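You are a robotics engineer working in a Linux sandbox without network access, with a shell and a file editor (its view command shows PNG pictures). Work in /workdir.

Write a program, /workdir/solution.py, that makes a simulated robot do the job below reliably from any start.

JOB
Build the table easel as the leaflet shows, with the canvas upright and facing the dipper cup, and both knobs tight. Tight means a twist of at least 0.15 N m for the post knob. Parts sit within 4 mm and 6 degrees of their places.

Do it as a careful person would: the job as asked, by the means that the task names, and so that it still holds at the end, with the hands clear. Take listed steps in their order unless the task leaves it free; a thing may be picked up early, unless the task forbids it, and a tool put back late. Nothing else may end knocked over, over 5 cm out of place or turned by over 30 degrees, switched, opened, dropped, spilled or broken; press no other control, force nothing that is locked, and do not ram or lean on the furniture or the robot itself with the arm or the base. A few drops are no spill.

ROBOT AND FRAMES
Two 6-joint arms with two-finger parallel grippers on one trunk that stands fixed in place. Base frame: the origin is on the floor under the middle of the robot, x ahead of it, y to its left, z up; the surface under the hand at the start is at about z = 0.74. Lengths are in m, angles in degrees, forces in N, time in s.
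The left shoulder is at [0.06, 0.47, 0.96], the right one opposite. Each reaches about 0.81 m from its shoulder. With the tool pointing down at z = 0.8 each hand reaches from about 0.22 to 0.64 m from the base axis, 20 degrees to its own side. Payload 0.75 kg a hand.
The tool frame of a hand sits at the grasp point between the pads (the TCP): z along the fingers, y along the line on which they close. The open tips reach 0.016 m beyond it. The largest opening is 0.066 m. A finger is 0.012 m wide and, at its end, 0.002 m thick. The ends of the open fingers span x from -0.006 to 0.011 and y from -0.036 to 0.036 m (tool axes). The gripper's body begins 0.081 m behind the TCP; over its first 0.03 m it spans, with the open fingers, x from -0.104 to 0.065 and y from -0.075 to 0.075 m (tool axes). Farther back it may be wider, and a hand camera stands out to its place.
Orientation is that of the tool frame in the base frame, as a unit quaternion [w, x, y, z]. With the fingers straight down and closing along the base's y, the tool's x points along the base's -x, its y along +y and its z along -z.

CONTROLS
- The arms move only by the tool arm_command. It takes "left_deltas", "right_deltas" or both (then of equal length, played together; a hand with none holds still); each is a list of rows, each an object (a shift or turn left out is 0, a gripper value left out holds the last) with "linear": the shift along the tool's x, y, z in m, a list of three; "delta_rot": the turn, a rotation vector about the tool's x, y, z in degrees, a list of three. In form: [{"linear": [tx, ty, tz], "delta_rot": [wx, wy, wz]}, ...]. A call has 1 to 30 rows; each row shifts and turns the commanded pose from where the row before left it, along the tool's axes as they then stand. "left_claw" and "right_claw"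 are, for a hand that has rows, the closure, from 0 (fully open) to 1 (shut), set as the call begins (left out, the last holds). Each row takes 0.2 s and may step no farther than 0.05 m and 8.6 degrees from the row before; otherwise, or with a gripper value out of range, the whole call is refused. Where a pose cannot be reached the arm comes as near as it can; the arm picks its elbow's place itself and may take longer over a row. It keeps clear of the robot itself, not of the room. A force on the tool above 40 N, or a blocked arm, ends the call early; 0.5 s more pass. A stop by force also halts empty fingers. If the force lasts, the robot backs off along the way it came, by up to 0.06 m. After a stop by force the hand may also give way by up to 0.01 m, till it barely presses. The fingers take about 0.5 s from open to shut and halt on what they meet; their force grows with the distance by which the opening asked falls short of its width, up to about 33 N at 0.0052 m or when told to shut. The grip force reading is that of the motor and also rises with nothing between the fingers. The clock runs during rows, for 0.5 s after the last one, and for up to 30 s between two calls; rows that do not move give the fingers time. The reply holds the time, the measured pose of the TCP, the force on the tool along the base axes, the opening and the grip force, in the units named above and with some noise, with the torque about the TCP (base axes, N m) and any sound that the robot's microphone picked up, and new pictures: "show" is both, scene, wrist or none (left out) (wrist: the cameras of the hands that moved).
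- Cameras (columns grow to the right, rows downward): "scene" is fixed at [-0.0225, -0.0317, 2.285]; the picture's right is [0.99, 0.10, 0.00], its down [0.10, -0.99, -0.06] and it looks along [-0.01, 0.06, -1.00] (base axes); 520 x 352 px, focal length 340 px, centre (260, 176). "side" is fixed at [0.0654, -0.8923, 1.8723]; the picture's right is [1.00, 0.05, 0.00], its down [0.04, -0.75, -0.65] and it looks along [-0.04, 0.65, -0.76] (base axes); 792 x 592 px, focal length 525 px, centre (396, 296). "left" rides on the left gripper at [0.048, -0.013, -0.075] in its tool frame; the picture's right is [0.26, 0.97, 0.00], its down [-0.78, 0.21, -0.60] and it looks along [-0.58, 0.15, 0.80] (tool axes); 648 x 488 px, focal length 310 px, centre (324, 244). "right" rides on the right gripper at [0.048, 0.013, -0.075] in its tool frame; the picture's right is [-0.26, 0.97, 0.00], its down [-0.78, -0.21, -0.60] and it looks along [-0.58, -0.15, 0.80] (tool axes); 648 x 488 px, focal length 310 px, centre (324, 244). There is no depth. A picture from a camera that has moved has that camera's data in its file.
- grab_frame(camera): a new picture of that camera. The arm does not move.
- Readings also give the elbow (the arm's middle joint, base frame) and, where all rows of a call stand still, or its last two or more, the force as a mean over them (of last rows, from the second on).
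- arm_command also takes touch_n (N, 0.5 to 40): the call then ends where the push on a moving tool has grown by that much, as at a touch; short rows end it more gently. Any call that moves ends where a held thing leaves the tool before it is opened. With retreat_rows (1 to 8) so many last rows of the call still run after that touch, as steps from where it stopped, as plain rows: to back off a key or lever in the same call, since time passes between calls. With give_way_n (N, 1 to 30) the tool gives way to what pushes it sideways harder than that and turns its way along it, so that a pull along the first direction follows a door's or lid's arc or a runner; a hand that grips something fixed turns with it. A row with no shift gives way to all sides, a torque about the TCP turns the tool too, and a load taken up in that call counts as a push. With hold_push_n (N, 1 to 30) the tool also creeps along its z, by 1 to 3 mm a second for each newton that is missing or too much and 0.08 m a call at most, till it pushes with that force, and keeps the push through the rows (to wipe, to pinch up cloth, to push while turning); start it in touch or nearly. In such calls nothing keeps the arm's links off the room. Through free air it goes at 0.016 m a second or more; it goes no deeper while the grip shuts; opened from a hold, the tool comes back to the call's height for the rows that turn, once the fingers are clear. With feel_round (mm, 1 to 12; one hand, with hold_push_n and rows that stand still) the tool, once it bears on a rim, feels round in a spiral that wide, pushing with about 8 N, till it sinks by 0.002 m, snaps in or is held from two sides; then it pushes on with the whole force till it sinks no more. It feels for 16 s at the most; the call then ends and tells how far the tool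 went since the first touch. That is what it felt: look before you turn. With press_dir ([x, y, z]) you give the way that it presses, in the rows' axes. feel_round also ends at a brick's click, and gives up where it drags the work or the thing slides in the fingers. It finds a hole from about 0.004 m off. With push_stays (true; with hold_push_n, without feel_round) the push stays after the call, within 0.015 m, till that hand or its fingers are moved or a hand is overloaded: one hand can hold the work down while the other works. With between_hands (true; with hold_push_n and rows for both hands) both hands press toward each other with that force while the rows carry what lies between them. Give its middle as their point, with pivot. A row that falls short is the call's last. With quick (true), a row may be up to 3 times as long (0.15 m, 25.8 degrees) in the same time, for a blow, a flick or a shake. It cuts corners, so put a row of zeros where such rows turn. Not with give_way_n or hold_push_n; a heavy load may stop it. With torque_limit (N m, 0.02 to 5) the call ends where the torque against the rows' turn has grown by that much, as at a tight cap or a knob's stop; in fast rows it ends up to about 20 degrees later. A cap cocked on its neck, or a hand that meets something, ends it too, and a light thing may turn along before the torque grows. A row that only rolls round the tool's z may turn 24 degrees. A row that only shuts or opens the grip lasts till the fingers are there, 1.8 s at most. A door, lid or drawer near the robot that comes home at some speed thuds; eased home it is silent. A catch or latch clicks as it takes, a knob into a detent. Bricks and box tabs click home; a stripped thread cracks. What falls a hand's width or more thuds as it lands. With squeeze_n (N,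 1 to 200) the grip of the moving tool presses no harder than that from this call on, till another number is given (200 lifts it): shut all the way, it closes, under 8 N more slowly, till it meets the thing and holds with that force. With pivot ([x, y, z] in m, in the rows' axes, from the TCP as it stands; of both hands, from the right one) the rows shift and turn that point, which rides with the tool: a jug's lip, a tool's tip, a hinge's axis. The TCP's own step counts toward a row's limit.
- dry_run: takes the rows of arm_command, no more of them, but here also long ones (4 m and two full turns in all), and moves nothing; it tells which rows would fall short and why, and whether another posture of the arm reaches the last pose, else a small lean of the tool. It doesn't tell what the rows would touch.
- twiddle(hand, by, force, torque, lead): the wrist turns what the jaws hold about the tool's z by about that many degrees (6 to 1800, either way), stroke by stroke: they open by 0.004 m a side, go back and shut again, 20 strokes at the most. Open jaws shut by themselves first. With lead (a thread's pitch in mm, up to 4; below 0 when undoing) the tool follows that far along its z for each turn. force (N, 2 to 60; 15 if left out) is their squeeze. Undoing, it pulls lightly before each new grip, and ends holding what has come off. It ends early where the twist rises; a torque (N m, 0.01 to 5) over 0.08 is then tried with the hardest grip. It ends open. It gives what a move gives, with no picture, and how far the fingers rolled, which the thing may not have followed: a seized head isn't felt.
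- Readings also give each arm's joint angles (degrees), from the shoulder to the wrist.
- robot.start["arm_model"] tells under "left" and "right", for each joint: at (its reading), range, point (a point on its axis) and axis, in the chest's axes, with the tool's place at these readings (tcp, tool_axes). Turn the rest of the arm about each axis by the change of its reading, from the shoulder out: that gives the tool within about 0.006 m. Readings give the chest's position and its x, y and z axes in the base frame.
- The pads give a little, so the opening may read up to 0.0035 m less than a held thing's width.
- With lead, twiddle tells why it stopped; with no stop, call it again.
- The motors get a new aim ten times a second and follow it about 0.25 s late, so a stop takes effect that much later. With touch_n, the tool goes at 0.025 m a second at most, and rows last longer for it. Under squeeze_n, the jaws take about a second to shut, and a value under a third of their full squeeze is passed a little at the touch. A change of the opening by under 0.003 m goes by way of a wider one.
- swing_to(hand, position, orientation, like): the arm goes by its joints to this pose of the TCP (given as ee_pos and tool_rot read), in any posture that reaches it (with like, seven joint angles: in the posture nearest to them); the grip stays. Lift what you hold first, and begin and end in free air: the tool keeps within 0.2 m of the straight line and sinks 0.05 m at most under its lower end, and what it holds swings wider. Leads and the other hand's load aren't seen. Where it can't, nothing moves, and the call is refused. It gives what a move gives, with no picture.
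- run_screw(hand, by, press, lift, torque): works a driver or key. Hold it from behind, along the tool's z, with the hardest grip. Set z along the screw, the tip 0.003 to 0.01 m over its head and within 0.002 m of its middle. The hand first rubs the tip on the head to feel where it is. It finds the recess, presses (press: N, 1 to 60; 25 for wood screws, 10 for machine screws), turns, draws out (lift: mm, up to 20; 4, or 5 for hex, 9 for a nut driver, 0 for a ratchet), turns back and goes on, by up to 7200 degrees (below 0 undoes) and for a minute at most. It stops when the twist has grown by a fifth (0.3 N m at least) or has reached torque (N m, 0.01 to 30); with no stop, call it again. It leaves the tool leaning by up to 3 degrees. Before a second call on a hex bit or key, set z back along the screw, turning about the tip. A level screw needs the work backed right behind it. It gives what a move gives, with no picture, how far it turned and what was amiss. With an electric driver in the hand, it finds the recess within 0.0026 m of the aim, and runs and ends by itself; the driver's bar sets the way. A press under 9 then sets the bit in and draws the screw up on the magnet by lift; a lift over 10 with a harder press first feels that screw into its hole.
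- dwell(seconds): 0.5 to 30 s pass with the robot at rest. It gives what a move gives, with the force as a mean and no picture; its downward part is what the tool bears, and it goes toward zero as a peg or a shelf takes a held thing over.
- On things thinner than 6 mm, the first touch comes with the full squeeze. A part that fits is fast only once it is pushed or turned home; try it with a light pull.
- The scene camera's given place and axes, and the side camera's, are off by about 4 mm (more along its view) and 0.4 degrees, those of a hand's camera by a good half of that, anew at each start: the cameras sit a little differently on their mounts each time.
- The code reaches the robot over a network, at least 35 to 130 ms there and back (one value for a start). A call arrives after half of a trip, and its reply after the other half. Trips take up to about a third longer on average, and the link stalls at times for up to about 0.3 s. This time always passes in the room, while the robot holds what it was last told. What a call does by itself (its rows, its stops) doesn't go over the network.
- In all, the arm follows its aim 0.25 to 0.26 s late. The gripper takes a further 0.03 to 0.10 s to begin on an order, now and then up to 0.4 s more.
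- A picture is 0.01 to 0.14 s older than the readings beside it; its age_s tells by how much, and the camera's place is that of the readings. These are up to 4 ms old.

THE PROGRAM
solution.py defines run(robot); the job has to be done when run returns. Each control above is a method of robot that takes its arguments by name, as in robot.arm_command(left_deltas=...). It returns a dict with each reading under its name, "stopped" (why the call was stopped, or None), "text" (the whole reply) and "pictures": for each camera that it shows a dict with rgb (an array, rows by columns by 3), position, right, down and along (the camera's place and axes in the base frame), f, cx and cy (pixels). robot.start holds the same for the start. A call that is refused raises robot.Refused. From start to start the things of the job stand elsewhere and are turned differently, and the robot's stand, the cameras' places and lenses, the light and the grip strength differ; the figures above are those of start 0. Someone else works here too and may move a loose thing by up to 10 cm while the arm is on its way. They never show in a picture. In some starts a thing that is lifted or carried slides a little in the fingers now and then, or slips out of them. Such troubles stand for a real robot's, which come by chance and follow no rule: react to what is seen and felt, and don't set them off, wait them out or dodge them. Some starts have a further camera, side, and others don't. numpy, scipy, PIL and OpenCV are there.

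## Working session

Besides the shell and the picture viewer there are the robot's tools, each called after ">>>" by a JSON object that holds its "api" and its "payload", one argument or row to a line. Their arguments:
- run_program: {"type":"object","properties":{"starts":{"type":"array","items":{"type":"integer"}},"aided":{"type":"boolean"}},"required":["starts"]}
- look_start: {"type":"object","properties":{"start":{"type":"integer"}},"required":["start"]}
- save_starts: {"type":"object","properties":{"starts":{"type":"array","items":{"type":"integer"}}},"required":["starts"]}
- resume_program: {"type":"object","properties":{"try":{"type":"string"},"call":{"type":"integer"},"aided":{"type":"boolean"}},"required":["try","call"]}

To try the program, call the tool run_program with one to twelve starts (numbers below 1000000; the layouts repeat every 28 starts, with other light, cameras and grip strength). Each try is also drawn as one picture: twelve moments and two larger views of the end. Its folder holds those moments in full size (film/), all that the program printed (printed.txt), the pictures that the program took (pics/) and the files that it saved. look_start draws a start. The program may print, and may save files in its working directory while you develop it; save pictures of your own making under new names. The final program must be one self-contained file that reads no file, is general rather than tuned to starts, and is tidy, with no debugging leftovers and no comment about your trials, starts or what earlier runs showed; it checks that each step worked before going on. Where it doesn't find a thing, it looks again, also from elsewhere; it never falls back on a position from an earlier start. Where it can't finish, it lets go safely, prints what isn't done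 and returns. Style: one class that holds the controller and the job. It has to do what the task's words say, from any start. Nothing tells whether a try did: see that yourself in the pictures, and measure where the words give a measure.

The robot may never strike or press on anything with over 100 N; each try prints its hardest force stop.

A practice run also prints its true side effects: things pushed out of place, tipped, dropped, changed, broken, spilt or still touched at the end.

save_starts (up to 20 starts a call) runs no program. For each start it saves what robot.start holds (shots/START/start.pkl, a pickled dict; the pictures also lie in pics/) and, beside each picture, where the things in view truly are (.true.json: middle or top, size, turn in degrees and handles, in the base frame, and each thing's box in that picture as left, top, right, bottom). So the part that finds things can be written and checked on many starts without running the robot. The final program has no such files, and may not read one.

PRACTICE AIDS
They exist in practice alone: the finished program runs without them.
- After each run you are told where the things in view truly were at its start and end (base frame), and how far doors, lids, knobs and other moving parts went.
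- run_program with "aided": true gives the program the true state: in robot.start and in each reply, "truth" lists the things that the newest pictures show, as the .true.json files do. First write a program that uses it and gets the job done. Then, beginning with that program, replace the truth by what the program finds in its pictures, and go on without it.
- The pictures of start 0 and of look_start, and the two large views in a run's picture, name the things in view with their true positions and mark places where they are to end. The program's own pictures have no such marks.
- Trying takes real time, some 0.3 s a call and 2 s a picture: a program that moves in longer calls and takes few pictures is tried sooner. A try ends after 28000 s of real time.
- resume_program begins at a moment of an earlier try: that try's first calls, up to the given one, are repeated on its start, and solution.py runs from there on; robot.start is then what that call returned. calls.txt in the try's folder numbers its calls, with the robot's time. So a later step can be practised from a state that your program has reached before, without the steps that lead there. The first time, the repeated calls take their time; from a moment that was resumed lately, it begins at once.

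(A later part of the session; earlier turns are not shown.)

```bash
cd /workdir && cat src/e_control.py
```

```text
# ---------------------------------------------------------------- the easel

SITE = (340, 0, -90)
LIFT = 45.0
TOUCH = 10.0
TIGHT, FIRM = 0.23, 0.19
STROKE, FREE_THREAD = 300, 5 * 360
KIT = ("holder", "canvas", "ledge", "rail", "clamp", "collar", "collar", "cup", "leaflet",
       "knob", "knob")
LOOSE = ("collar", "ledge", "clamp", "rail", "knob", "cup")
SOCKET_FLOOR, COLLAR_TOP = 10.0, BLOCK_TOP + 26
WOOD_TOP, STUD_TOP = SOCKET_FLOOR + WOOD_LENGTH, SOCKET_FLOOR + POST_LENGTH
GROOVE_FLOOR, RECESS_FLOOR = COLLAR_TOP + 11.5, 12.0


def new_step(kind, x, y, z, mouth, peak, home=-1.5):
    """A part's seat on the foot, and four heights over it: where the part clears all that is in the
    way, where it enters its fit, where it is well inside, and how far down the hand takes it."""
    entry = mouth - z
    return Record(kind=kind, seat=shift(x, y, z), rise=peak + 15 - z, entry=entry, home=home,
                  inside=entry - 7 if entry > 10 else home, part=None, prepared=False)


def leaflet_steps():
    return [
        *(new_step("post", x, POST_LINE, SOCKET_FLOOR, BLOCK_TOP, 48) for x in POSTS_AT[::-1]),
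        *(new_step("collar", x, POST_LINE, BLOCK_TOP, WOOD_TOP, STUD_TOP) for x in POSTS_AT),
        new_step("ledge", 0, POST_LINE - 10, COLLAR_TOP, WOOD_TOP, STUD_TOP),
        new_step("canvas", 0, POST_LINE, GROOVE_FLOOR, COLLAR_TOP + 16, STUD_TOP),
        new_step("clamp", 0, POST_LINE, GROOVE_FLOOR + 86, WOOD_TOP, STUD_TOP),
        new_step("rail", 0, POST_LINE, WOOD_TOP, STUD_TOP, STUD_TOP + 5),
        *(new_step("knob", x, POST_LINE, WOOD_TOP + 12, STUD_TOP, STUD_TOP + 5, home=4.5)
          for x in POSTS_AT),
        new_step("cup", 0, RECESS_AT, RECESS_FLOOR, PLATE, 40, home=-1)]


def make_grips(points, yaws, tilts, best_tilt, width, leans=0, skews=0, shortfalls=0, **traits):
    """Tool poses in a thing's frame, for points given as (x, y, z, cost). A tilt above 0 lowers the
    side with the hand's camera. For awkward places the hand may also lean across the thing, stand
    askew or stop short; `pulled` is how the thing would move if it came into line with the jaws.
    `margin` is the least room that a grip needs, and `berth` is kept from other things on top."""
    index, yaw, tilt, lean, skew, short = grid(range(len(points)), yaws, tilts, leans, skews,
                                               shortfalls).T
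    x, y, z, cost = np.array(points, float)[index.astype(int)].T
    pulled = (shift(x, y - 0.33 * lean, z + np.radians(abs(lean)) * width / 2)
              @ turn(Z, skew) @ turn(X, lean) @ shift(-x, -y, -z))
    tool = shift(x, y, z) @ turn(Z, yaw) @ turn(Y, 180 - tilt) @ shift(-PAD[X], 0, -PAD[Z] - short)
    cost += 0.4 * abs(tilt - best_tilt) + 2 * (abs(lean) + short) + abs(skew)
    awkward = lean.any() or short.any()
    usual = {"opening": width + 14 + 2 * awkward, "margin": 0.2 if awkward else 1.5, "berth": 0}
    return Record(tool=pulled @ tool, pulled=pulled, width=width, cost=cost, sink=0.14 * abs(lean),
                  **{**usual, **traits})


def along_bar(cost):
    return [(x, 0, 13.5, cost * abs(x)) for x in span(88, 44)]


TWO_WAYS, FOUR_WAYS, ALL_WAYS = (0, 180), range(0, 360, 90), range(0, 360, 15)
GRIPS = {
    "foot": make_grips([(x, POST_LINE + y, 34, abs(y) / 3) for y in (0, -12, 12) for x in POSTS_AT],
                       (90, 270), span(40, 10), 0, 36, berth=14),
    "post": make_grips([(0, 0, 60, 0), (0, 0, 75, 2)], FOUR_WAYS, range(45, 86, 5), 55, 14),
    "collar": make_grips([(0, 0, 15, 0)], FOUR_WAYS, range(-60, 71, 2), 50, 26),
    "ledge": make_grips([(x, 0, 13.5, abs(x) / 2) for x in (0, 5, -5)], TWO_WAYS, span(50, 2),
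                        18, 48),
    "canvas": make_grips([(0, 0, 78, 0)], TWO_WAYS, span(50, 5), 15, 16, opening=40),
    "clamp": make_grips([(0, 0, 13.5, 0)], TWO_WAYS, span(50, 5), 15, 28),
    "rail": make_grips([(0, 0, 13.5, 0)], TWO_WAYS, span(50, 5), 15, 24),
    "knob": make_grips([(0, 0, 15, 0)], ALL_WAYS, span(50, 10), 0, 26),
    "cup": make_grips([(0, 0, 22, 0)], ALL_WAYS, span(50, 10), 30, 38),
}
# Good enough to move a part to a better spot on the table, not to mount it.
AWKWARD_GRIPS = {
    "collar": make_grips([(0, 0, 14, 0)], FOUR_WAYS, (-45, -30, 30, 40, 46, 50, 54, 58), 50, 26,
                         skews=span(24, 8), shortfalls=(0, 6, 11, 15)),
    "ledge": make_grips(along_bar(0.4), TWO_WAYS, span(50, 10), 0, 48, span(8, 4), span(10, 10)),
    "clamp": make_grips(along_bar(0.3), TWO_WAYS, span(50, 10), 0, 28, span(12, 4), span(10, 10)),
    "rail": make_grips(along_bar(0.3), TWO_WAYS, span(50, 10), 0, 24, span(16, 4), span(10, 10)),
    "knob": make_grips([(0, 0, 15, 0)], ALL_WAYS, (-50, -45, 45, 50, 55), 0, 26, shortfalls=(3, 6)),
    "cup": make_grips([(0, 0, 20, 0)], ALL_WAYS, (-50, -45, 45, 50, 55, 60), 0, 38,
                      shortfalls=(3, 6)),
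}
SCREWING = make_grips([(0, 0, 14, 0)], ALL_WAYS, 0, 0, 26)
SCREWING.tool = SCREWING.tool @ shift(PAD[X], 0, 0)
SLEEVING = make_grips([(0, 0, 15, 0)], FOUR_WAYS, range(52, 71), 54, 26)
# Shut fingertips, corner first, just over the holes of a bar.
HOOKS = {kind: make_grips([(x, y, SHAPES[kind].size[Z] + 10, 0) for x in POSTS_AT], ALL_WAYS,
                          (-45, 45), 45, 0, shortfalls=5, opening=1)
         for kind, y in (("ledge", 10), ("clamp", 0), ("rail", 0))}
MOUNTING_GRIPS = {**GRIPS, "knob": SCREWING, "collar": SLEEVING}
# How far from its middle a part meets its guides.
FITS = {"ledge": (80, 0), "clamp": (80, 0), "rail": (80, 0), "canvas": (60, 0), "cup": (14, 14)}

# How a part may come to lie rolled over.
ROLLS = {"ledge": (0, 90, 180), "clamp": (0, 90, 180), "rail": (0, 90), "cup": (0, 90, 180)}

# Expected size of each arm's errors: joint zeros, camera mount, place of the shoulder.
TUNE_SPREAD = np.array([1.5, 1.5, 1.5, 3, 3, 2, 1.5, 1.5, 1.5, .2, .2, .2, 4, 4, 4, .7, .7, .7])


def new_thing(kind, pose):
    return Record(kind=kind, shape=SHAPES[kind], pose=pose, seat=None,
                  support=0.0, shown=0.0, merit=0.0)


def foot_in_view(view, pose):
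    """The foot as a view shows it at about this pose, or somewhat nearer or farther."""
    sight = unit((pose - view.pose)[:3, 3])
    feet = [new_thing("foot", shift(*sight * depth) @ pose) for depth in span(30, 15)]
    for foot in feet:
        fit([view], [(foot, UNKNOWN)], [], (8, 6, 4, 3, 2, 2))
    return max(feet, key=lambda foot: foot.support)


def new_move(option, up, index):
    """Taking or leaving a thing with one of the grips of an option."""
    grips = option.grips
    return Record(arm=option.arm, thing=option.thing, goal=option.pose, final=True, hooked=False,
                  cost=option.costs[up, index], bend=1 - 2 * up, grip=grips.tool[index],
                  sink=grips.sink[index], width=grips.width, opening=grips.opening)


def all_moves(options):
    return [new_move(option, up, index) for option in options
            for up, index in np.argwhere(np.isfinite(option.costs))]


def ways_to_lie(kind):
    """Groups of the poses in which a thing may lie on a spot of the table, the likelier first."""
    if kind == "canvas":
        return [[shift(0, 0, 6)], lying_poses(SHAPES[kind], (-17, 17), heights=6)]
    if kind not in ROLLS:
        return [[np.eye(4)]]
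    return [lying_poses(SHAPES[kind], ROLLS[kind], pitches, height)
            for pitches, height in ((0, 0), ((5, 10, 15), 0), ((0, 7), PLATE))]


def fallen_grips(part):
    """Grips from above on a part that lies rolled over, which leave its middle free."""
    lying, = lying_poses(part.shape, roll_of(part.pose))
    length, width, height = abs(lying[:3, :3]) @ part.shape.size
    points = [(x * length, 0, max(height - 12, 13.5), 20 * abs(x)) for x in (-.4, -.3, .3, .4)]
    grips = make_grips(points, TWO_WAYS, span(40, 10), 0, width)
    grips.tool = inv(lying) @ grips.tool
    return grips


def tuned_base(hand, tune):
    return shift(*SHOULDER[hand]) @ twist(tune[12:]) @ inv(shift(*SHOULDER[hand]))


def tuned_tool(hand, tune, joints):
    return tuned_base(hand, tune) @ tool_pose(hand, joints + tune[:6])


def tuned_mount(hand, tune):
    return CAMERA[hand] @ twist(tune[6:12])


def way_out(tool, rise):
    """Where the empty hand comes from and goes back to: along its fingers if it leans far."""
    return np.where(tool[..., 2:3, 2:3] > -0.75, tool @ shift(0, 0, -60), shift(0, 0, rise) @ tool)


def hands_apart(moves):
    """Whether two hands can hold a thing at once with the grips of these moves."""
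    hands = [moved_balls(move.grip, hand_balls(move.arm.hand, move.opening)) for move in moves]
    return gaps_between(*hands) > 15


def cheapest(moves):
    return min(filter(None, moves), key=lambda move: move.cost, default=None)


def without(things, *unwanted):
    return [thing for thing in things if all(thing is not other for other in unwanted)]


# ---------------------------------------------------------------- controller and job

class EaselBuilder:
    def __init__(self, robot):
        self.robot = robot
        self.arms = {hand: Record(hand=hand, tune=np.zeros(18), bias=0, load=None, shut=False)
                     for hand in HANDS}
        self.things = []
        self.foot = self.site = self.front = self.table_ends = None
        self.steps = leaflet_steps()
        self.sightings = []
        self.random = np.random.default_rng(0)
        self.read(robot.start)
        for arm in self.arms.values():
            arm.aim = arm.target = arm.joints
            arm.way = np.zeros(6)

    # ------------------------------------------------------------ state of the arms

    def read(self, reply):
        for hand, arm in self.arms.items():
            w, x, y, z = reply[hand + "_tool_rot"]
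            tool = shift(*np.multiply(reply[hand + "_ee_pos"], 1000))
            tool[:3, :3] = Rotation.from_quat([x, y, z, w]).as_matrix()
            rounded = np.delete(reply[hand + "_joint angles"], 2)
            exact = joint_angles(hand, tool, np.copysign(1, rounded[4]))
            arm.joints = exact if abs(exact - rounded).max() < 1.5 else rounded
            arm.opening = reply[hand + "_gripper_width"] * 1000
            arm.push = reply[hand + "_ft_force"][Z]
            if arm.load:
                arm.load.pose = self.tool(arm) @ arm.hold
        return reply

    def other(self, arm):
        return self.arms[HANDS[arm.hand == "left"]]

    def free_arms(self):
        return [arm for arm in self.arms.values() if not arm.load]

    def tool(self, arm, joints=None):
        return tuned_tool(arm.hand, arm.tune, arm.joints if joints is None else joints)

    def solve(self, arm, tool, bend=None):
        bend = np.sign(arm.joints[4]) if bend is None else bend
        tool = inv(tuned_base(arm.hand, arm.tune)) @ tool
        return joint_angles(arm.hand, tool, bend) - arm.tune[:6]

    def body(self, arm, joints=None, opening=None):
        """Balls that fill the hand and the arm."""
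        joints = arm.joints if joints is None else joints
        base = tuned_base(arm.hand, arm.tune)
        upper, fore, tool = (base @ link for link in links(arm.hand, joints + arm.tune[:6]))
        return np.concatenate([
            moved_balls(tool, hand_balls(arm.hand, arm.opening if opening is None else opening)),
            moved_balls(fore, grid(range(0, 300, 40), 0, 0, 40)),
            moved_balls(upper, grid(0, 0, range(100, 301, 50), 45))], -2)

    def parked_partner(self, arm):
        return self.body(self.other(arm), PARKED)

    def clearance(self, arm, joints, opening=None, scene=None, partner=None):
        """The least gap round the arm and its load, for each row of joint angles. A load also
        keeps its distance from the table's edge."""
        opening = arm.opening if opening is None else opening
        things = without(scene or self.things, arm.load) + [TABLE_TOP, PLATFORM]
        partner = self.body(self.other(arm)) if partner is None else partner
        rows, least = joints.reshape(-1, 6), np.empty(joints.shape[:-1])
        for some in batches(len(rows), 400):
            balls = self.body(arm, rows[some], opening)
            room = [stand_gap(arm.hand, rows[some], opening)]
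            if arm.load:
                poses = self.tool(arm, rows[some]) @ arm.hold
                balls = np.concatenate([balls, moved_balls(poses, arm.load.shape.balls)], -2)
                room.append(np.maximum(poses[:, X, 3] - self.front, 5))
            room += [gaps(balls, things), gaps_between(balls[:, ::2], partner[::2]) - 20]
            least.flat[some] = np.min(room, axis=0)
        return least

    # ------------------------------------------------------------ moving

    def way_is_free(self, arm, stops, margins, cruising):
        """Whether the arm passes through the stops with a gap that grows from the margins at
        both ends to the cruising one."""
        if slack(stops[1:]).min() < 0 or (arm.load and np.ptp(np.sign(stops[:, 4]))):
            return False
        marks = np.r_[0, np.cumsum(abs(np.diff(stops, axis=0)) @ TRAVEL)]
        for pace in (100, 10):
            gone = np.linspace(0, marks[-1], int(marks[-1] / pace) + 3)
            joints = np.transpose([np.interp(gone, marks, angles) for angles in stops.T])
            needed = np.minimum(margins[0] + 0.1 * gone, margins[1] + 0.1 * gone[::-1])
            if (self.clearance(arm, joints) < np.minimum(needed, cruising)).any():
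                return False
        return True

    def route(self, arm, goal, direct):
        """A free way to the goal, as the joint angles to pass through."""
        ends = np.array([arm.joints, goal])
        room = self.clearance(arm, ends)
        margins = np.minimum(room - 0.2 * abs(room), 20) - 0.5
        if direct and self.way_is_free(arm, ends, margins, 30):
            return ends
        for attempt in range(800):
            noise = self.random.normal(0, 1, (2, 6)) * (1, .6, 1, 1, 1, 1) - (0, 1.5, 0, 0, 0, 0)
            detour = np.clip(ends + noise * (2 + attempt % 200 / 7), LOWEST, HIGHEST)
            detour[:, 2] = np.maximum(detour[:, 2], np.clip(ends[:, 2], 40, 60))
            stops = np.array([arm.joints, *detour, goal])
            cruising = (30, 20, 12, min(margins))[attempt // 200]
            if self.way_is_free(arm, stops, margins, cruising):
                return stops
        raise RuntimeError(f"the {arm.hand} arm found no free way")

    def swing(self, arm, goal):
        """Takes the arm through free air to the given joint angles. After a stop or a refusal it
        plans anew from where it is, in shorter legs."""
        hitches = 0
        for _ in range(6):
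            if abs(arm.joints - goal).max() < 1.5:
                return
            stops, legs = self.route(arm, goal, direct=hitches < 2), []
            for a, b in zip(stops, stops[1:]):
                count = abs((b - a) / (35, 25, 35, 70, 60, 100)).max() * (1 + 2 * hitches)
                legs += [leg for leg in np.linspace(a, b, int(count) + 2)[1:] if abs(leg[4]) > 12]
            hitches += not all(self.swing_leg(arm, leg) for leg in legs)
        raise RuntimeError(f"the {arm.hand} arm does not get through")

    def park(self):
        for arm in self.free_arms():
            self.swing(arm, PARKED)

    def swing_leg(self, arm, joints):
        """True if the arm went all the way."""
        way = np.tanh((joints - arm.joints) / 0.3)
        aim = joints - lag(arm.hand, joints, way)
        tool = tool_pose(arm.hand, aim)
        x, y, z, w = Rotation.from_matrix(tool[:3, :3]).as_quat().tolist()
        try:
            reply = self.robot.swing_to(
                hand=arm.hand, position=(tool[:3, 3] / 1000).tolist(), orientation=[w, x, y, z],
                like=np.insert(aim, 2, 0).tolist())
        except self.robot.Refused:
            return False
        arm.aim, arm.target, arm.way, arm.bias = aim, joints, way, 0
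        return not self.take_note(arm, reply)["stopped"]

    def steer(self, arm, aims, **options):
        """Sends the arm's aim through the given joint angles, one row for each."""
        tools = tool_pose(arm.hand, np.vstack([arm.aim, aims]))
        rows = [{"linear": (step[:3] / 1000).tolist(), "delta_rot": step[3:].tolist()}
                for step in untwist(inv(tools[:-1]) @ tools[1:])]
        for i in range(0, len(rows), 30):
            part = {arm.hand + "_deltas": rows[i:i + 30]}
            arm.aim = aims[i:i + 30][-1]
            reply = self.take_note(arm, self.robot.arm_command(**part, **options))
            if reply["stopped"]:
                break
        return reply

    def take_note(self, arm, reply):
        """Takes in the reply to a move. Raises LookupError if the load has left the fingers."""
        self.read(reply)
        if reply["stopped"]:
            arm.aim, arm.target = arm.joints - lag(arm.hand, arm.joints, 0) - arm.bias, arm.joints
        if arm.load and arm.opening < arm.move.width - 6:
            lost, arm.load = arm.load, None
            raise LookupError(f"the {lost.kind} slipped out of the fingers", lost)
        return reply

    def follow(self, arm, path, **options):
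        """Takes the joints along a path, aiming off to allow for their sag and friction."""
        aims = []
        for joints in path:
            arm.way, arm.target = np.clip(arm.way + (joints - arm.target) / 0.06, -1, 1), joints
            aims.append(joints - lag(arm.hand, joints, arm.way) - arm.bias)
        return self.steer(arm, np.array(aims), **options)

    def line(self, arm, start, goal, pace):
        """Joint angles along a straight line of the tool, `pace` millimetres apart."""
        motion = untwist(inv(start) @ goal)
        count = int(max(norm(motion[:3]) / pace, norm(motion[3:]) / (0.4 * pace))) + 1
        path = self.solve(arm, start @ twist(np.linspace(0, 1, count + 1)[1:, None] * motion))
        if np.isnan(path).any():
            raise RuntimeError(f"the {arm.hand} arm cannot reach that far")
        return path

    def glide(self, arm, goal, pace=10.0):
        self.follow(arm, self.line(arm, self.tool(arm, arm.target), goal, pace))

    def feel_down(self, arm, goal, heights):
        """Takes the tool down through these heights over the goal, until it bears on something."""
        enough = TOUCH
        for height in heights:
            self.glide(arm, shift(0, 0, height) @ goal, 4)
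            if arm.push > enough:
                break
            enough = min(enough, max(arm.push, 1) + 4)

    def settle(self, arm, goal, points=((0, 0, 0),), tolerance=0.7):
        """Brings points of the tool exactly to their places for the goal, or over them if it bears
        on something. Each try backs off a little and comes down again, so that friction acts alike,
        and allows for the last miss."""
        for gain in (1, .7, .5, .5):
            target, above = self.solve(arm, shift(0, 0, (0, 5)) @ goal)
            back = above + np.where(above < target, -0.15, 0.15)
            if np.isnan(above - target).any():
                raise RuntimeError(f"the {arm.hand} arm cannot reach that far")
            away = self.line(arm, self.tool(arm, arm.target), self.tool(arm, back), 12)
            self.follow(arm, [*away, *np.linspace(back, target, 10)])
            miss = apply(self.tool(arm), np.array(points)) - apply(goal, np.array(points))
            if norm(miss * (1, 1, 0.5)).max() < tolerance:
                break
            if arm.push > TOUCH:
                goal = shift(0, 0, max(miss[:, Z].mean(), 0) + 1) @ goal
            else:
                arm.bias = np.clip(arm.bias + gain * (arm.joints - target), -1, 1)

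    def rub(self, arm, goal, points, radius):
        """Eases off and takes points of the tool twice round their places for the goal."""
        drift = (apply(self.tool(arm), points) - apply(goal, points)).mean(0)
        angles = np.linspace(0, 4 * np.pi, 28)
        swell = np.sqrt(np.clip(np.sin(angles / 4), 0, 1))
        motions = shift(radius * swell * np.cos(angles) - swell * drift[X] / 2,
                        radius * swell * np.sin(angles) - swell * drift[Y] / 2, 2 * swell)
        self.follow(arm, self.solve(arm, motions @ goal))

    def roll(self, arm, degrees, pace=23.0, **options):
        """Turns the hand about its own axis, clockwise as seen along the fingers."""
        change = np.array([0, 0, 0, 0, 0, SIDE[arm.hand] * degrees])
        steps = np.linspace(0, 1, int(abs(degrees) / pace) + 2)[1:, None]
        arm.target = arm.target + change
        return self.steer(arm, arm.aim + steps * change, **options)

    def set_jaws(self, arm, opening):
        """Opens or shuts the fingers, and again if a stop has halted them."""
        arm.shut = opening == 0
        claw = {arm.hand + "_claw": float(np.clip(1 - opening / FULL_OPENING, 0, 1))}
        for _ in range(3):
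            if not self.steer(arm, np.array([arm.aim] * 5), **claw)["stopped"]:
                break

    # ------------------------------------------------------------ looking

    def look(self, *arms):
        """New views from the cameras of these arms."""
        rows = {arm.hand + "_deltas": [{}] for arm in arms}
        reply = self.read(self.robot.arm_command(**rows, show="wrist"))
        return [self.make_view(arm, reply["pictures"][arm.hand]) for arm in arms]

    def make_view(self, arm, picture):
        mount = tuned_mount(arm.hand, arm.tune)
        view = Record(hand=arm.hand, joints=arm.joints, pose=self.tool(arm) @ mount, maps=None,
                      focal=picture["f"], centre=np.array([picture["cx"], picture["cy"]]) - 0.5,
                      image=cv2.GaussianBlur(picture["rgb"].astype(np.uint8), (0, 0), 0.7),
                      balls=self.body(self.other(arm)))
        view.free = finger_free(view, mount, arm.opening)
        return view

    def viewpoints(self, arm, target, distances, slopes):
        """Joint angles that show the target in the half of the picture that the fingers leave
        free, with the place of the camera for each."""
        bearing, slope, roll, distance = grid(range(0, 360, 15), slopes, range(0, 360, 15),
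                                              distances).T
        cameras = (shift(*target) @ turn(Z, bearing) @ turn(Y, 90 + slope) @ turn(Z, roll)
                   @ shift(0, 0, -distance) @ turn(X, -15))
        tools = cameras @ inv(tuned_mount(arm.hand, arm.tune))
        joints = np.vstack([self.solve(arm, tools, bend) for bend in (1, -1)])
        usable = (slack(joints) > 6) & (joints[:, 2] > 35)
        return joints[usable], np.vstack([cameras[:, :3, 3]] * 2)[usable]

    def go_and_see(self, arm, points, distances, slopes, across=(0, 0, 0), partner=None):
        """Brings the camera to a near place with a free line of sight to the points, if possible
        one that crosses the given direction."""
        middle = points.mean(0)
        joints, eyes = self.viewpoints(arm, middle, distances, slopes)
        cost = (abs(joints - arm.joints) @ (.2, .2, .2, .1, .1, .05) + 0.2 * norm(eyes - middle)
                + 80 * abs(unit((eyes - middle) * (1, 1, 0)) @ across))
        partner = self.body(self.other(arm)) if partner is None else partner
        order, best = np.argsort(cost), (np.inf, None)
        for some in (order[part] for part in batches(len(order), 100)):
            if cost[some[0]] < best[0]:
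                for i in some[self.clearance(arm, joints[some], partner=partner) > 25]:
                    if cost[i] < best[0]:
                        hidden = blocked(points, eyes[i], self.things, partner).mean()
                        best = min(best, (cost[i] + 150 * hidden, joints[i]), key=first)
        if best[1] is not None:
            self.swing(arm, best[1])
        return best[1] is not None

    def note_sighting(self, view, foot, place):
        """Keeps where a view shows the foot that stands at this place, as a measure of the arm's
        errors. Sightings that share a place are of the same pose."""
        if foot.support > 0.55 and foot.shown > 30:
            self.sightings.append(Record(hand=view.hand, joints=view.joints, place=place,
                                         seen=inv(view.pose) @ foot.pose,
                                         trust=np.linalg.cholesky(inv(foot.doubt)).T))

    def learn_from_easel(self, views):
        before = self.foot.pose
        place = on_table(*before[:2, 3], heading(before))
        for view in views:
            loose = [(self.foot, UNKNOWN)] + [(part, MOUNTED * 2) for part in self.mounted()]
            self.set_easel(before)
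            fit([view], loose, self.things, (3, 2, 2))
            self.note_sighting(view, self.foot, place)
        self.set_easel(place)
        if self.sightings[-1].place is place:
            self.calibrate()

    def calibrate(self):
        """Finds the errors of both arms from all sightings of the foot."""
        feet = np.array([s.place for s in self.sightings])
        groups, member = np.unique(feet[:, 0, 3], return_inverse=True)
        unseen = inv(np.array([s.seen for s in self.sightings]))
        joints, trust, hands = (np.array([getattr(s, key) for s in self.sightings])
                                for key in ("joints", "trust", "hand"))

        def misfit(values):
            x, y, yaw = values[36:].reshape(-1, 3)[member].T
            cameras = np.empty_like(feet)
            for hand, tune in zip(HANDS, values[:36].reshape(2, 18)):
                own = hands == hand
                cameras[own] = tuned_tool(hand, tune, joints[own]) @ tuned_mount(hand, tune)
            errors = untwist(unseen @ inv(cameras) @ feet @ shift(x, y, 0) @ turn(Z, yaw))
            errors = (trust @ errors[..., None])[..., 0]
            errors /= (1 + norm(errors)[:, None] ** 2 / 16) ** 0.3
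            return np.r_[errors.ravel(), values[:36] / np.tile(TUNE_SPREAD, 2), values[36:] / 50]

        start = np.r_[np.ravel([arm.tune for arm in self.arms.values()]), np.zeros(3 * len(groups))]
        result = least_squares(misfit, start, method="lm", ftol=1e-4)
        for arm, tune in zip(self.arms.values(), result.x[:36].reshape(2, 18)):
            arm.tune = tune
        x, y, yaw = result.x[36:].reshape(-1, 3)[member[-1]]
        self.set_easel(feet[-1] @ shift(x, y, 0) @ turn(Z, yaw))
        return norm(result.fun[:6 * len(feet)].reshape(-1, 6))
```

```bash
cd /workdir && cat src/f_plan.py src/i_job.py src/z_main.py
```

```text
    # ------------------------------------------------------------ choosing grips

    def rate(self, arm, thing, pose, rise, grips, scene, wanted=True):
        """The cost of each wanted grip, with the wrist bent either way, for taking or leaving the
        thing at this pose by a vertical stroke of `rise`. Infinite where it cannot be done."""
        cost = np.full((2, len(grips.tool)), np.inf)
        up, index = np.nonzero(np.broadcast_to(wanted, cost.shape))
        heights = np.linspace(0, rise, int(rise / 30) + 2)
        stroke = (shift(0, 0, heights) @ pose)[:, None] @ grips.tool[index]
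        away = way_out(stroke[0], rise)
        tools = np.concatenate([stroke, [(stroke[0] + away) / 2, away]])
        joints = self.solve(arm, tools, 1 - 2 * up)
        room = slack(joints).min(0)
        usable = (room > grips.margin) & (np.ptp(joints, axis=0).max(-1) < 90)
        if usable.any():
            joints, room = joints[:, usable], room[usable]
            gap = self.clearance(arm, joints, grips.opening, without(scene, thing),
                                 self.parked_partner(arm))
            hand = moved_balls(self.tool(arm, joints[0]), hand_balls(arm.hand, grips.opening))
            fingers, palm = (gaps(balls, [Record(shape=thing.shape, pose=pose)])
                             for balls in np.split(hand, [2 * len(FINGER_BALLS)], axis=1))
            tight = np.min([gap.min(0) - grips.berth, gap[-1] - 8, 2 * fingers - 2, palm - 3], 0)
            cost[up[usable], index[usable]] = (
                np.where(tight > grips.margin, 0, np.inf) + 3 * np.maximum(8 - tight, 0)
                + np.maximum(14 - room, 0) + 10 * np.maximum(3 - np.minimum(tight, room), 0)
                + 0.4 * np.maximum(55 - joints[..., 2].min(0), 0))
        return cost

    def options(self, thing, poses, rise, grips, scene, wanted=True):
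        """For each arm and each of the poses that it can serve, the costs of the grips there."""
        options = []
        for arm, pose in itertools.product(self.arms.values(), poses):
            costs = grips.cost + self.rate(arm, thing, pose, rise, grips, scene, wanted)
            options.append(Record(arm=arm, thing=thing, pose=pose, grips=grips, costs=costs))
        return [option for option in options if np.isfinite(option.costs).any()]

    def seat_options(self, step, part, scene):
        turns = range(0, 360, max(90, part.shape.period))
        poses = self.site @ step.seat @ turn(Z, turns)
        return self.options(part, poses, step.rise, MOUNTING_GRIPS[step.kind], scene)

    def best_move(self, thing, options, pose, scene, few=False):
        """The best of the options, or of a few of the better ones, that also lets the hand take or
        leave the thing at this pose."""
        moves = []
        for arm in self.arms.values():
            own = [option for option in options if option.arm is arm]
            if not own:
                continue
            costs = np.array([option.costs for option in own])
            promise = costs.min(0) + self.random.uniform(0, 30, costs.shape[1:])
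            wanted = promise < (np.sort(promise, axis=None)[24] if few else np.inf)
            costs += self.rate(arm, thing, pose, LIFT, own[0].grips, scene, wanted)
            k, up, index = np.unravel_index(costs.argmin(), costs.shape)
            moves.append(new_move(own[k], up, index))
            moves[-1].thing, moves[-1].cost = thing, costs.min()
        return cheapest(move for move in moves if move.cost < np.inf)

    def taking_options(self, part):
        """The ways to take a part from where it lies: awkward ones only if there is no good one."""
        options = self.options(part, [part.pose], LIFT, GRIPS[part.kind], self.things)
        if any(option.costs.min() < 45 for option in options):
            return options
        grips = AWKWARD_GRIPS[part.kind]
        room = gap_to(part, without(self.things, part) + [PLATFORM], part.pose @ grips.pulled)
        wanted = room > min(4, room.max() - 2)
        return self.options(part, [part.pose], LIFT, grips, self.things, wanted) or options

    def scene_at(self, step):
        """The things as they will stand when this step begins."""
        earlier = list(itertools.takewhile(lambda other: other is not step, self.steps))
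        gone = {"foot"} | {other.kind for other in earlier}
        return ([thing for thing in self.things if thing.kind not in gone]
                + [new_thing("foot", self.site)]
                + [new_thing(other.kind, self.site @ other.seat) for other in earlier])

    def candidates(self, step):
        """The parts that are left for a step, first the one that lies on the side of its seat."""
        parts = [thing for thing in self.things if thing.kind == step.kind and thing.seat is None]
        return sorted(parts, key=lambda part: part.pose[1, 3] * step.seat[0, 3])

    def free_spots(self, part, taboo):
        """Poses on the table with room round the part, the handier ones mostly first."""
        x, y, yaw = grid(range(250, 610, 25), span(450, 25), range(0, 360, 30)).T
        effort = norm(np.c_[x, y] - (part.pose[:2, 3] + self.site[:2, 3]) / 2)
        order = np.argsort(effort + self.random.uniform(0, 250, len(x)))
        others = [*without(self.things, part), *self.no_ground(0), *taboo]
        for some in np.array_split(order, 50):
            poses = on_table(x[some], y[some], yaw[some])
            yield from poses[gap_to(part, others, poses) > 22]

    def move_aside(self, part, step, taboo=()):
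        """A move to a free spot on the table: one from which the part can go straight to the seat
        of this step, or else one that is halfway there. A bar with no sure grip is hooked."""
        taking, future, moves = self.taking_options(part), self.scene_at(step), []
        if part.kind in HOOKS and all(option.costs.min() > 70 for option in taking):
            move = self.plan_hook(part)
            if move:
                return move
        onward = self.seat_options(step, part, future)
        for spot in itertools.islice(self.free_spots(part, taboo), 600 if taking else 0):
            move = self.best_move(part, taking, spot, self.things, few=True)
            if move:
                later = self.best_move(part, onward, spot, future, few=True)
                move.goal, move.final, move.halfway = spot, False, not later
                move.cost += later.cost if later else 200 + norm(spot[:2, 3] - self.site[:2, 3]) / 2
                moves.append(move)
                if sum(not other.halfway for other in moves) == 10:
                    break
        return cheapest(moves)

    def plan_hook(self, bar):
        """A move that sets the fingertips into a hole of a bar and draws it toward the middle of
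        the table."""
        others = without(self.things, bar)
        needed = min(10, gap_to(bar, others) - 1)
        for length, aside in grid((50, 30), (0, -30, 30)):
            goal = shift(np.copysign(length, 430 - bar.pose[X, 3]), aside, 0) @ bar.pose
            if gap_to(bar, others, goal) > needed:
                options = self.options(bar, [goal], LIFT, HOOKS[bar.kind], self.things)
                move = self.best_move(bar, options, bar.pose, self.things)
                if move:
                    move.final, move.hooked = False, True
                    return move
        return None

    def straight_move(self, step, parts, scene):
        onward = self.seat_options(step, parts[0], scene)
        return cheapest(self.best_move(part, onward, part.pose, scene) for part in parts)

    def plan_in_one_go(self, step, parts):
        """The move for a part that cannot be set down on the way. If the arm would have to stretch
        too far, it comes in lower, between the posts."""
        for limit in itertools.count(35, 8):
            move = self.straight_move(step, parts, self.things)
            if (move and move.cost < limit) or step.rise < step.entry + 60:
                return move
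            step.rise -= 15

    def plan(self, step):
        """The next move for a step: to the seat if that can be done, else to a better spot."""
        parts = self.candidates(step)
        if step.kind not in LOOSE:
            return self.plan_in_one_go(step, parts)
        moves = itertools.chain((self.straight_move(step, [part], self.things) for part in parts),
                                (self.move_aside(part, step) for part in parts))
        return next(filter(None, moves), None)

    def plan_handover(self, part):
        """Two moves that set a fallen part upright: one hand takes it as it lies and holds it out,
        the other takes it over and leaves it on a free spot."""
        spots = sample(self.free_spots(part, ()), 80)
        giving = all_moves(self.options(part, [part.pose], LIFT, fallen_grips(part), self.things))
        taking = all_moves(self.options(part, spots, LIFT, GRIPS[part.kind], self.things))
        pairs = [pair for arm in self.arms.values() for pair in itertools.product(
            (move for move in giving if move.arm is arm),
            sample((move for move in taking if move.arm is not arm), 300))]
        pairs.sort(key=lambda pair: pair[0].cost + pair[1].cost + self.random.uniform(0, 30))
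        for give, take in itertools.islice(filter(hands_apart, pairs), 100):
            meeting = self.meeting_pose(give, take)
            if meeting is not None:
                give.goal = meeting
                return give, take
        raise RuntimeError(f"the {part.kind} lies rolled over and cannot be set upright")

    def meeting_pose(self, *moves):
        """A low pose in the air at which both hands can hold the thing with these grips."""
        part = moves[0].thing
        places = self.random.uniform((280, -200, 840), (520, 200, 1120), (6000, 3))
        poses = shift(*places[places[:, Z].argsort()].T)
        poses[:, :3, :3] = Rotation.from_quat(self.random.normal(0, 1, (6000, 4))).as_matrix()
        others, strokes = without(self.things, part), []
        for move in moves:
            tools = np.stack([poses @ move.grip, way_out(poses @ move.grip, LIFT)], 1)
            strokes.append(self.solve(move.arm, tools, move.bend))
        strokes = np.stack(strokes, 1)
        usable = ((slack(strokes) > 12) & (strokes[..., 2] > 55)).all((1, 2))
        usable &= (np.ptp(strokes, axis=2) < 40).all((1, 2))
        for pose, joints in zip(poses[usable], strokes[usable]):
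            bodies, room = [], [gap_to(part, others, pose)]
            for move, own in zip(moves, joints):
                bodies.append(self.body(move.arm, own, move.opening))
                room.append(self.clearance(move.arm, own, move.opening, others,
                                           self.parked_partner(move.arm)))
            room.append(gaps_between(bodies[0], bodies[1].reshape(-1, 4)) + 15)
            if np.hstack(room).min() > 20:
                return pose
        return None

    # ------------------------------------------------------------ planning the foot's place

    def loose_parts(self):
        return [thing for thing in self.things if thing.kind in LOOSE and thing.seat is None]

    def foot_path(self, site):
        """Poses that take the foot to the site clear of what must stay and past few loose parts,
        and the cost of that."""
        loose = self.loose_parts()
        fixed = without(self.things, self.foot, *loose) + self.no_ground(20)
        start, end = self.foot.pose[:2, 3], site[:2, 3]
        short = wrap(heading(site) - heading(self.foot.pose))
        margin = min(12, gap_to(self.foot, fixed) - 1)
        progress, best = np.linspace(0, 1, 25), (None, np.inf)
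        for sweep, detour, turning in itertools.product(
                {short, short - np.copysign(360 * (abs(short) > 120), short)},
                grid(span(40, 40), span(40, 40)), ((0, 1), (0, .5), (.5, 1), (.4, .6))):
            places = (start + progress[:, None] * (end - start)
                      + (1 - abs(2 * progress[:, None] - 1)) * detour)
            yaws = heading(self.foot.pose) + np.interp(progress, turning, (0, sweep))
            path = on_table(*places.T, yaws)
            cost = 0.3 * norm(detour) + 0.1 * abs(sweep) - 5 * np.ptp(turning)
            if cost < best[1]:
                room = gap_to(self.foot, fixed, path).min()
                if room > margin:
                    cost += 2 * max(20 - room, 0) + 25 * len(self.swept(path, loose))
                    best = min(best, (path, cost), key=second)
        return best

    def swept(self, path, parts):
        foot = new_thing("foot", np.eye(4))
        return [part for part in parts if gap_to(part, [foot], inv(path) @ part.pose).min() < 14]

    def choose_site(self):
        """A place for the easel that both hands reach, and that the posts and the canvas can be
        brought to in one go."""
        fixed = without(self.things, self.foot, *self.loose_parts()) + self.no_ground(20)
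        offsets = grid(span(40, 20), span(60, 20), span(15, 15))
        sites = on_table(*(offsets + SITE).T)
        room = gap_to(self.foot, fixed, sites)
        cost = norm(offsets) + 3 * np.maximum(35 - room, 0)
        best = (np.inf, None)
        for i in np.argsort(cost)[:40]:
            if cost[i] < best[0]:
                self.site = sites[i]
                moves = [self.straight_move(step, self.candidates(step), self.scene_at(step))
                         for step in self.steps if step.kind not in LOOSE]
                if all(moves) and self.foot_path(self.site)[0] is not None:
                    strain = sum(max(move.cost - 30, 0) for move in moves)
                    best = min(best, (cost[i] + 3 * strain, self.site), key=first)
        self.site = best[1]
        if self.site is None:
            raise RuntimeError("there is no place to build the easel")

    def plan_clearing(self, step, path):
        """A move that takes the part for a step out of the foot's way, or to a spot from which it
        can go straight to its seat. None if there is no need or no good way yet."""
        part = self.candidates(step)[0]
        swept = self.swept(path, [part])
        if not swept and (step.prepared or self.straight_move(step, [part], self.scene_at(step))):
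            step.prepared = True
            return None
        move = self.move_aside(part, step, [new_thing("foot", pose) for pose in path[::-3]])
        return move if move and (swept or move.cost < 160) else None

    def plan_drag(self, path):
        """The grip that takes the foot farthest along its path, with the part that it covers."""
        grips, moves = GRIPS["foot"], []
        for arm in self.arms.values():
            costs, joints = grips.cost, None
            for count, pose in enumerate(path, 1):
                before, joints = joints, np.array([self.solve(arm, pose @ grips.tool, bend)
                                                   for bend in (1, -1)])
                going = np.isfinite(costs) & (count == 1 or abs(joints - before).max(-1) < 40)
                costs = np.maximum(costs, grips.cost + self.rate(
                    arm, self.foot, pose, LIFT, grips, self.things, going))
                if np.isinf(costs).all():
                    break
                option = Record(arm=arm, thing=self.foot, pose=pose, grips=grips,
                                costs=costs - 5 * count - 30 * (count == len(path)))
                moves.append(new_move(option, *np.unravel_index(costs.argmin(), costs.shape)))
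                moves[-1].path = path[:count]
        return cheapest(move for move in moves if len(move.path) > 2)

    # ------------------------------------------------------------ the job

    def persist(self, action, tries, failure):
        """Repeats an action until it reports success, finding again whatever goes astray."""
        for _ in range(tries):
            try:
                for part in self.loose_parts():
                    if part.kind in HOOKS and roll_of(part.pose):
                        self.set_upright(part)
                if action():
                    return
            except LookupError as mishap:
                reason, lost = mishap.args
                print(f"Looking again: {reason}.")
                self.seek(lost)
        raise RuntimeError(failure)

    def prepare(self):
        """One move toward having the foot at its site and each part where it can be mounted from.
        True if nothing is left to do."""
        path, _ = self.foot_path(self.site)
        if path is None:
            raise RuntimeError("there is no free way for the foot")
        for step in self.steps:
            move = step.kind in LOOSE and self.plan_clearing(step, path)
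            if move:
                self.relay(move)
                step.prepared = not move.hooked
                return False
        miss = untwist(inv(self.site) @ self.foot.pose)
        if norm(miss[:2]) < 10 and abs(miss[5]) < 4:
            self.site = self.foot.pose
            return True
        move = self.plan_drag(path)
        if move is None:
            raise RuntimeError("the foot cannot be brought within reach of both hands")
        self.drag(move)
        return False

    def advance(self, step):
        """One move for a step of the leaflet. True if the step is done."""
        if not self.mounted():
            self.persist(self.prepare, 25, "the foot could not be brought to its place")
        self.site = on_table(*self.foot.pose[:2, 3], heading(self.foot.pose))
        move = self.plan(step)
        if move is None:
            raise RuntimeError(f"the {step.kind} cannot be reached")
        if not move.final:
            return self.relay(move)
        self.take(move)
        self.lift(move.arm)
        return self.mount(step, move)

    def build(self):
        self.persist(self.survey, 2, "the cameras could not be calibrated")
        self.choose_site()
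        for step in self.steps:
            advance = functools.partial(self.advance, step)
            self.persist(advance, 8, f"the {step.kind} does not go in")

    def withdraw(self):
        """Leaves what a hand still holds, where it was taken from if the way is open, and parks."""
        troubles = RuntimeError, LookupError, self.robot.Refused
        for arm in self.arms.values():
            with contextlib.suppress(*troubles):
                if arm.load and self.clearance(arm, arm.joints) > 2:
                    self.put_down(arm.move, arm.move.origin)
            with contextlib.suppress(*troubles):
                if arm.shut:
                    self.release(arm.move, LIFT)
        with contextlib.suppress(*troubles):
            self.park()

    def run(self):
        try:
            self.build()
        except (RuntimeError, LookupError, ValueError, self.robot.Refused) as trouble:
            print(f"Stopped: {trouble}.")
        self.withdraw()
        missing = [step.kind for step in self.steps if not step.part]
        print(f"Not done: {', '.join(missing)}." if missing else "The easel is built.")


def run(robot):
    EaselBuilder(robot).run()
```

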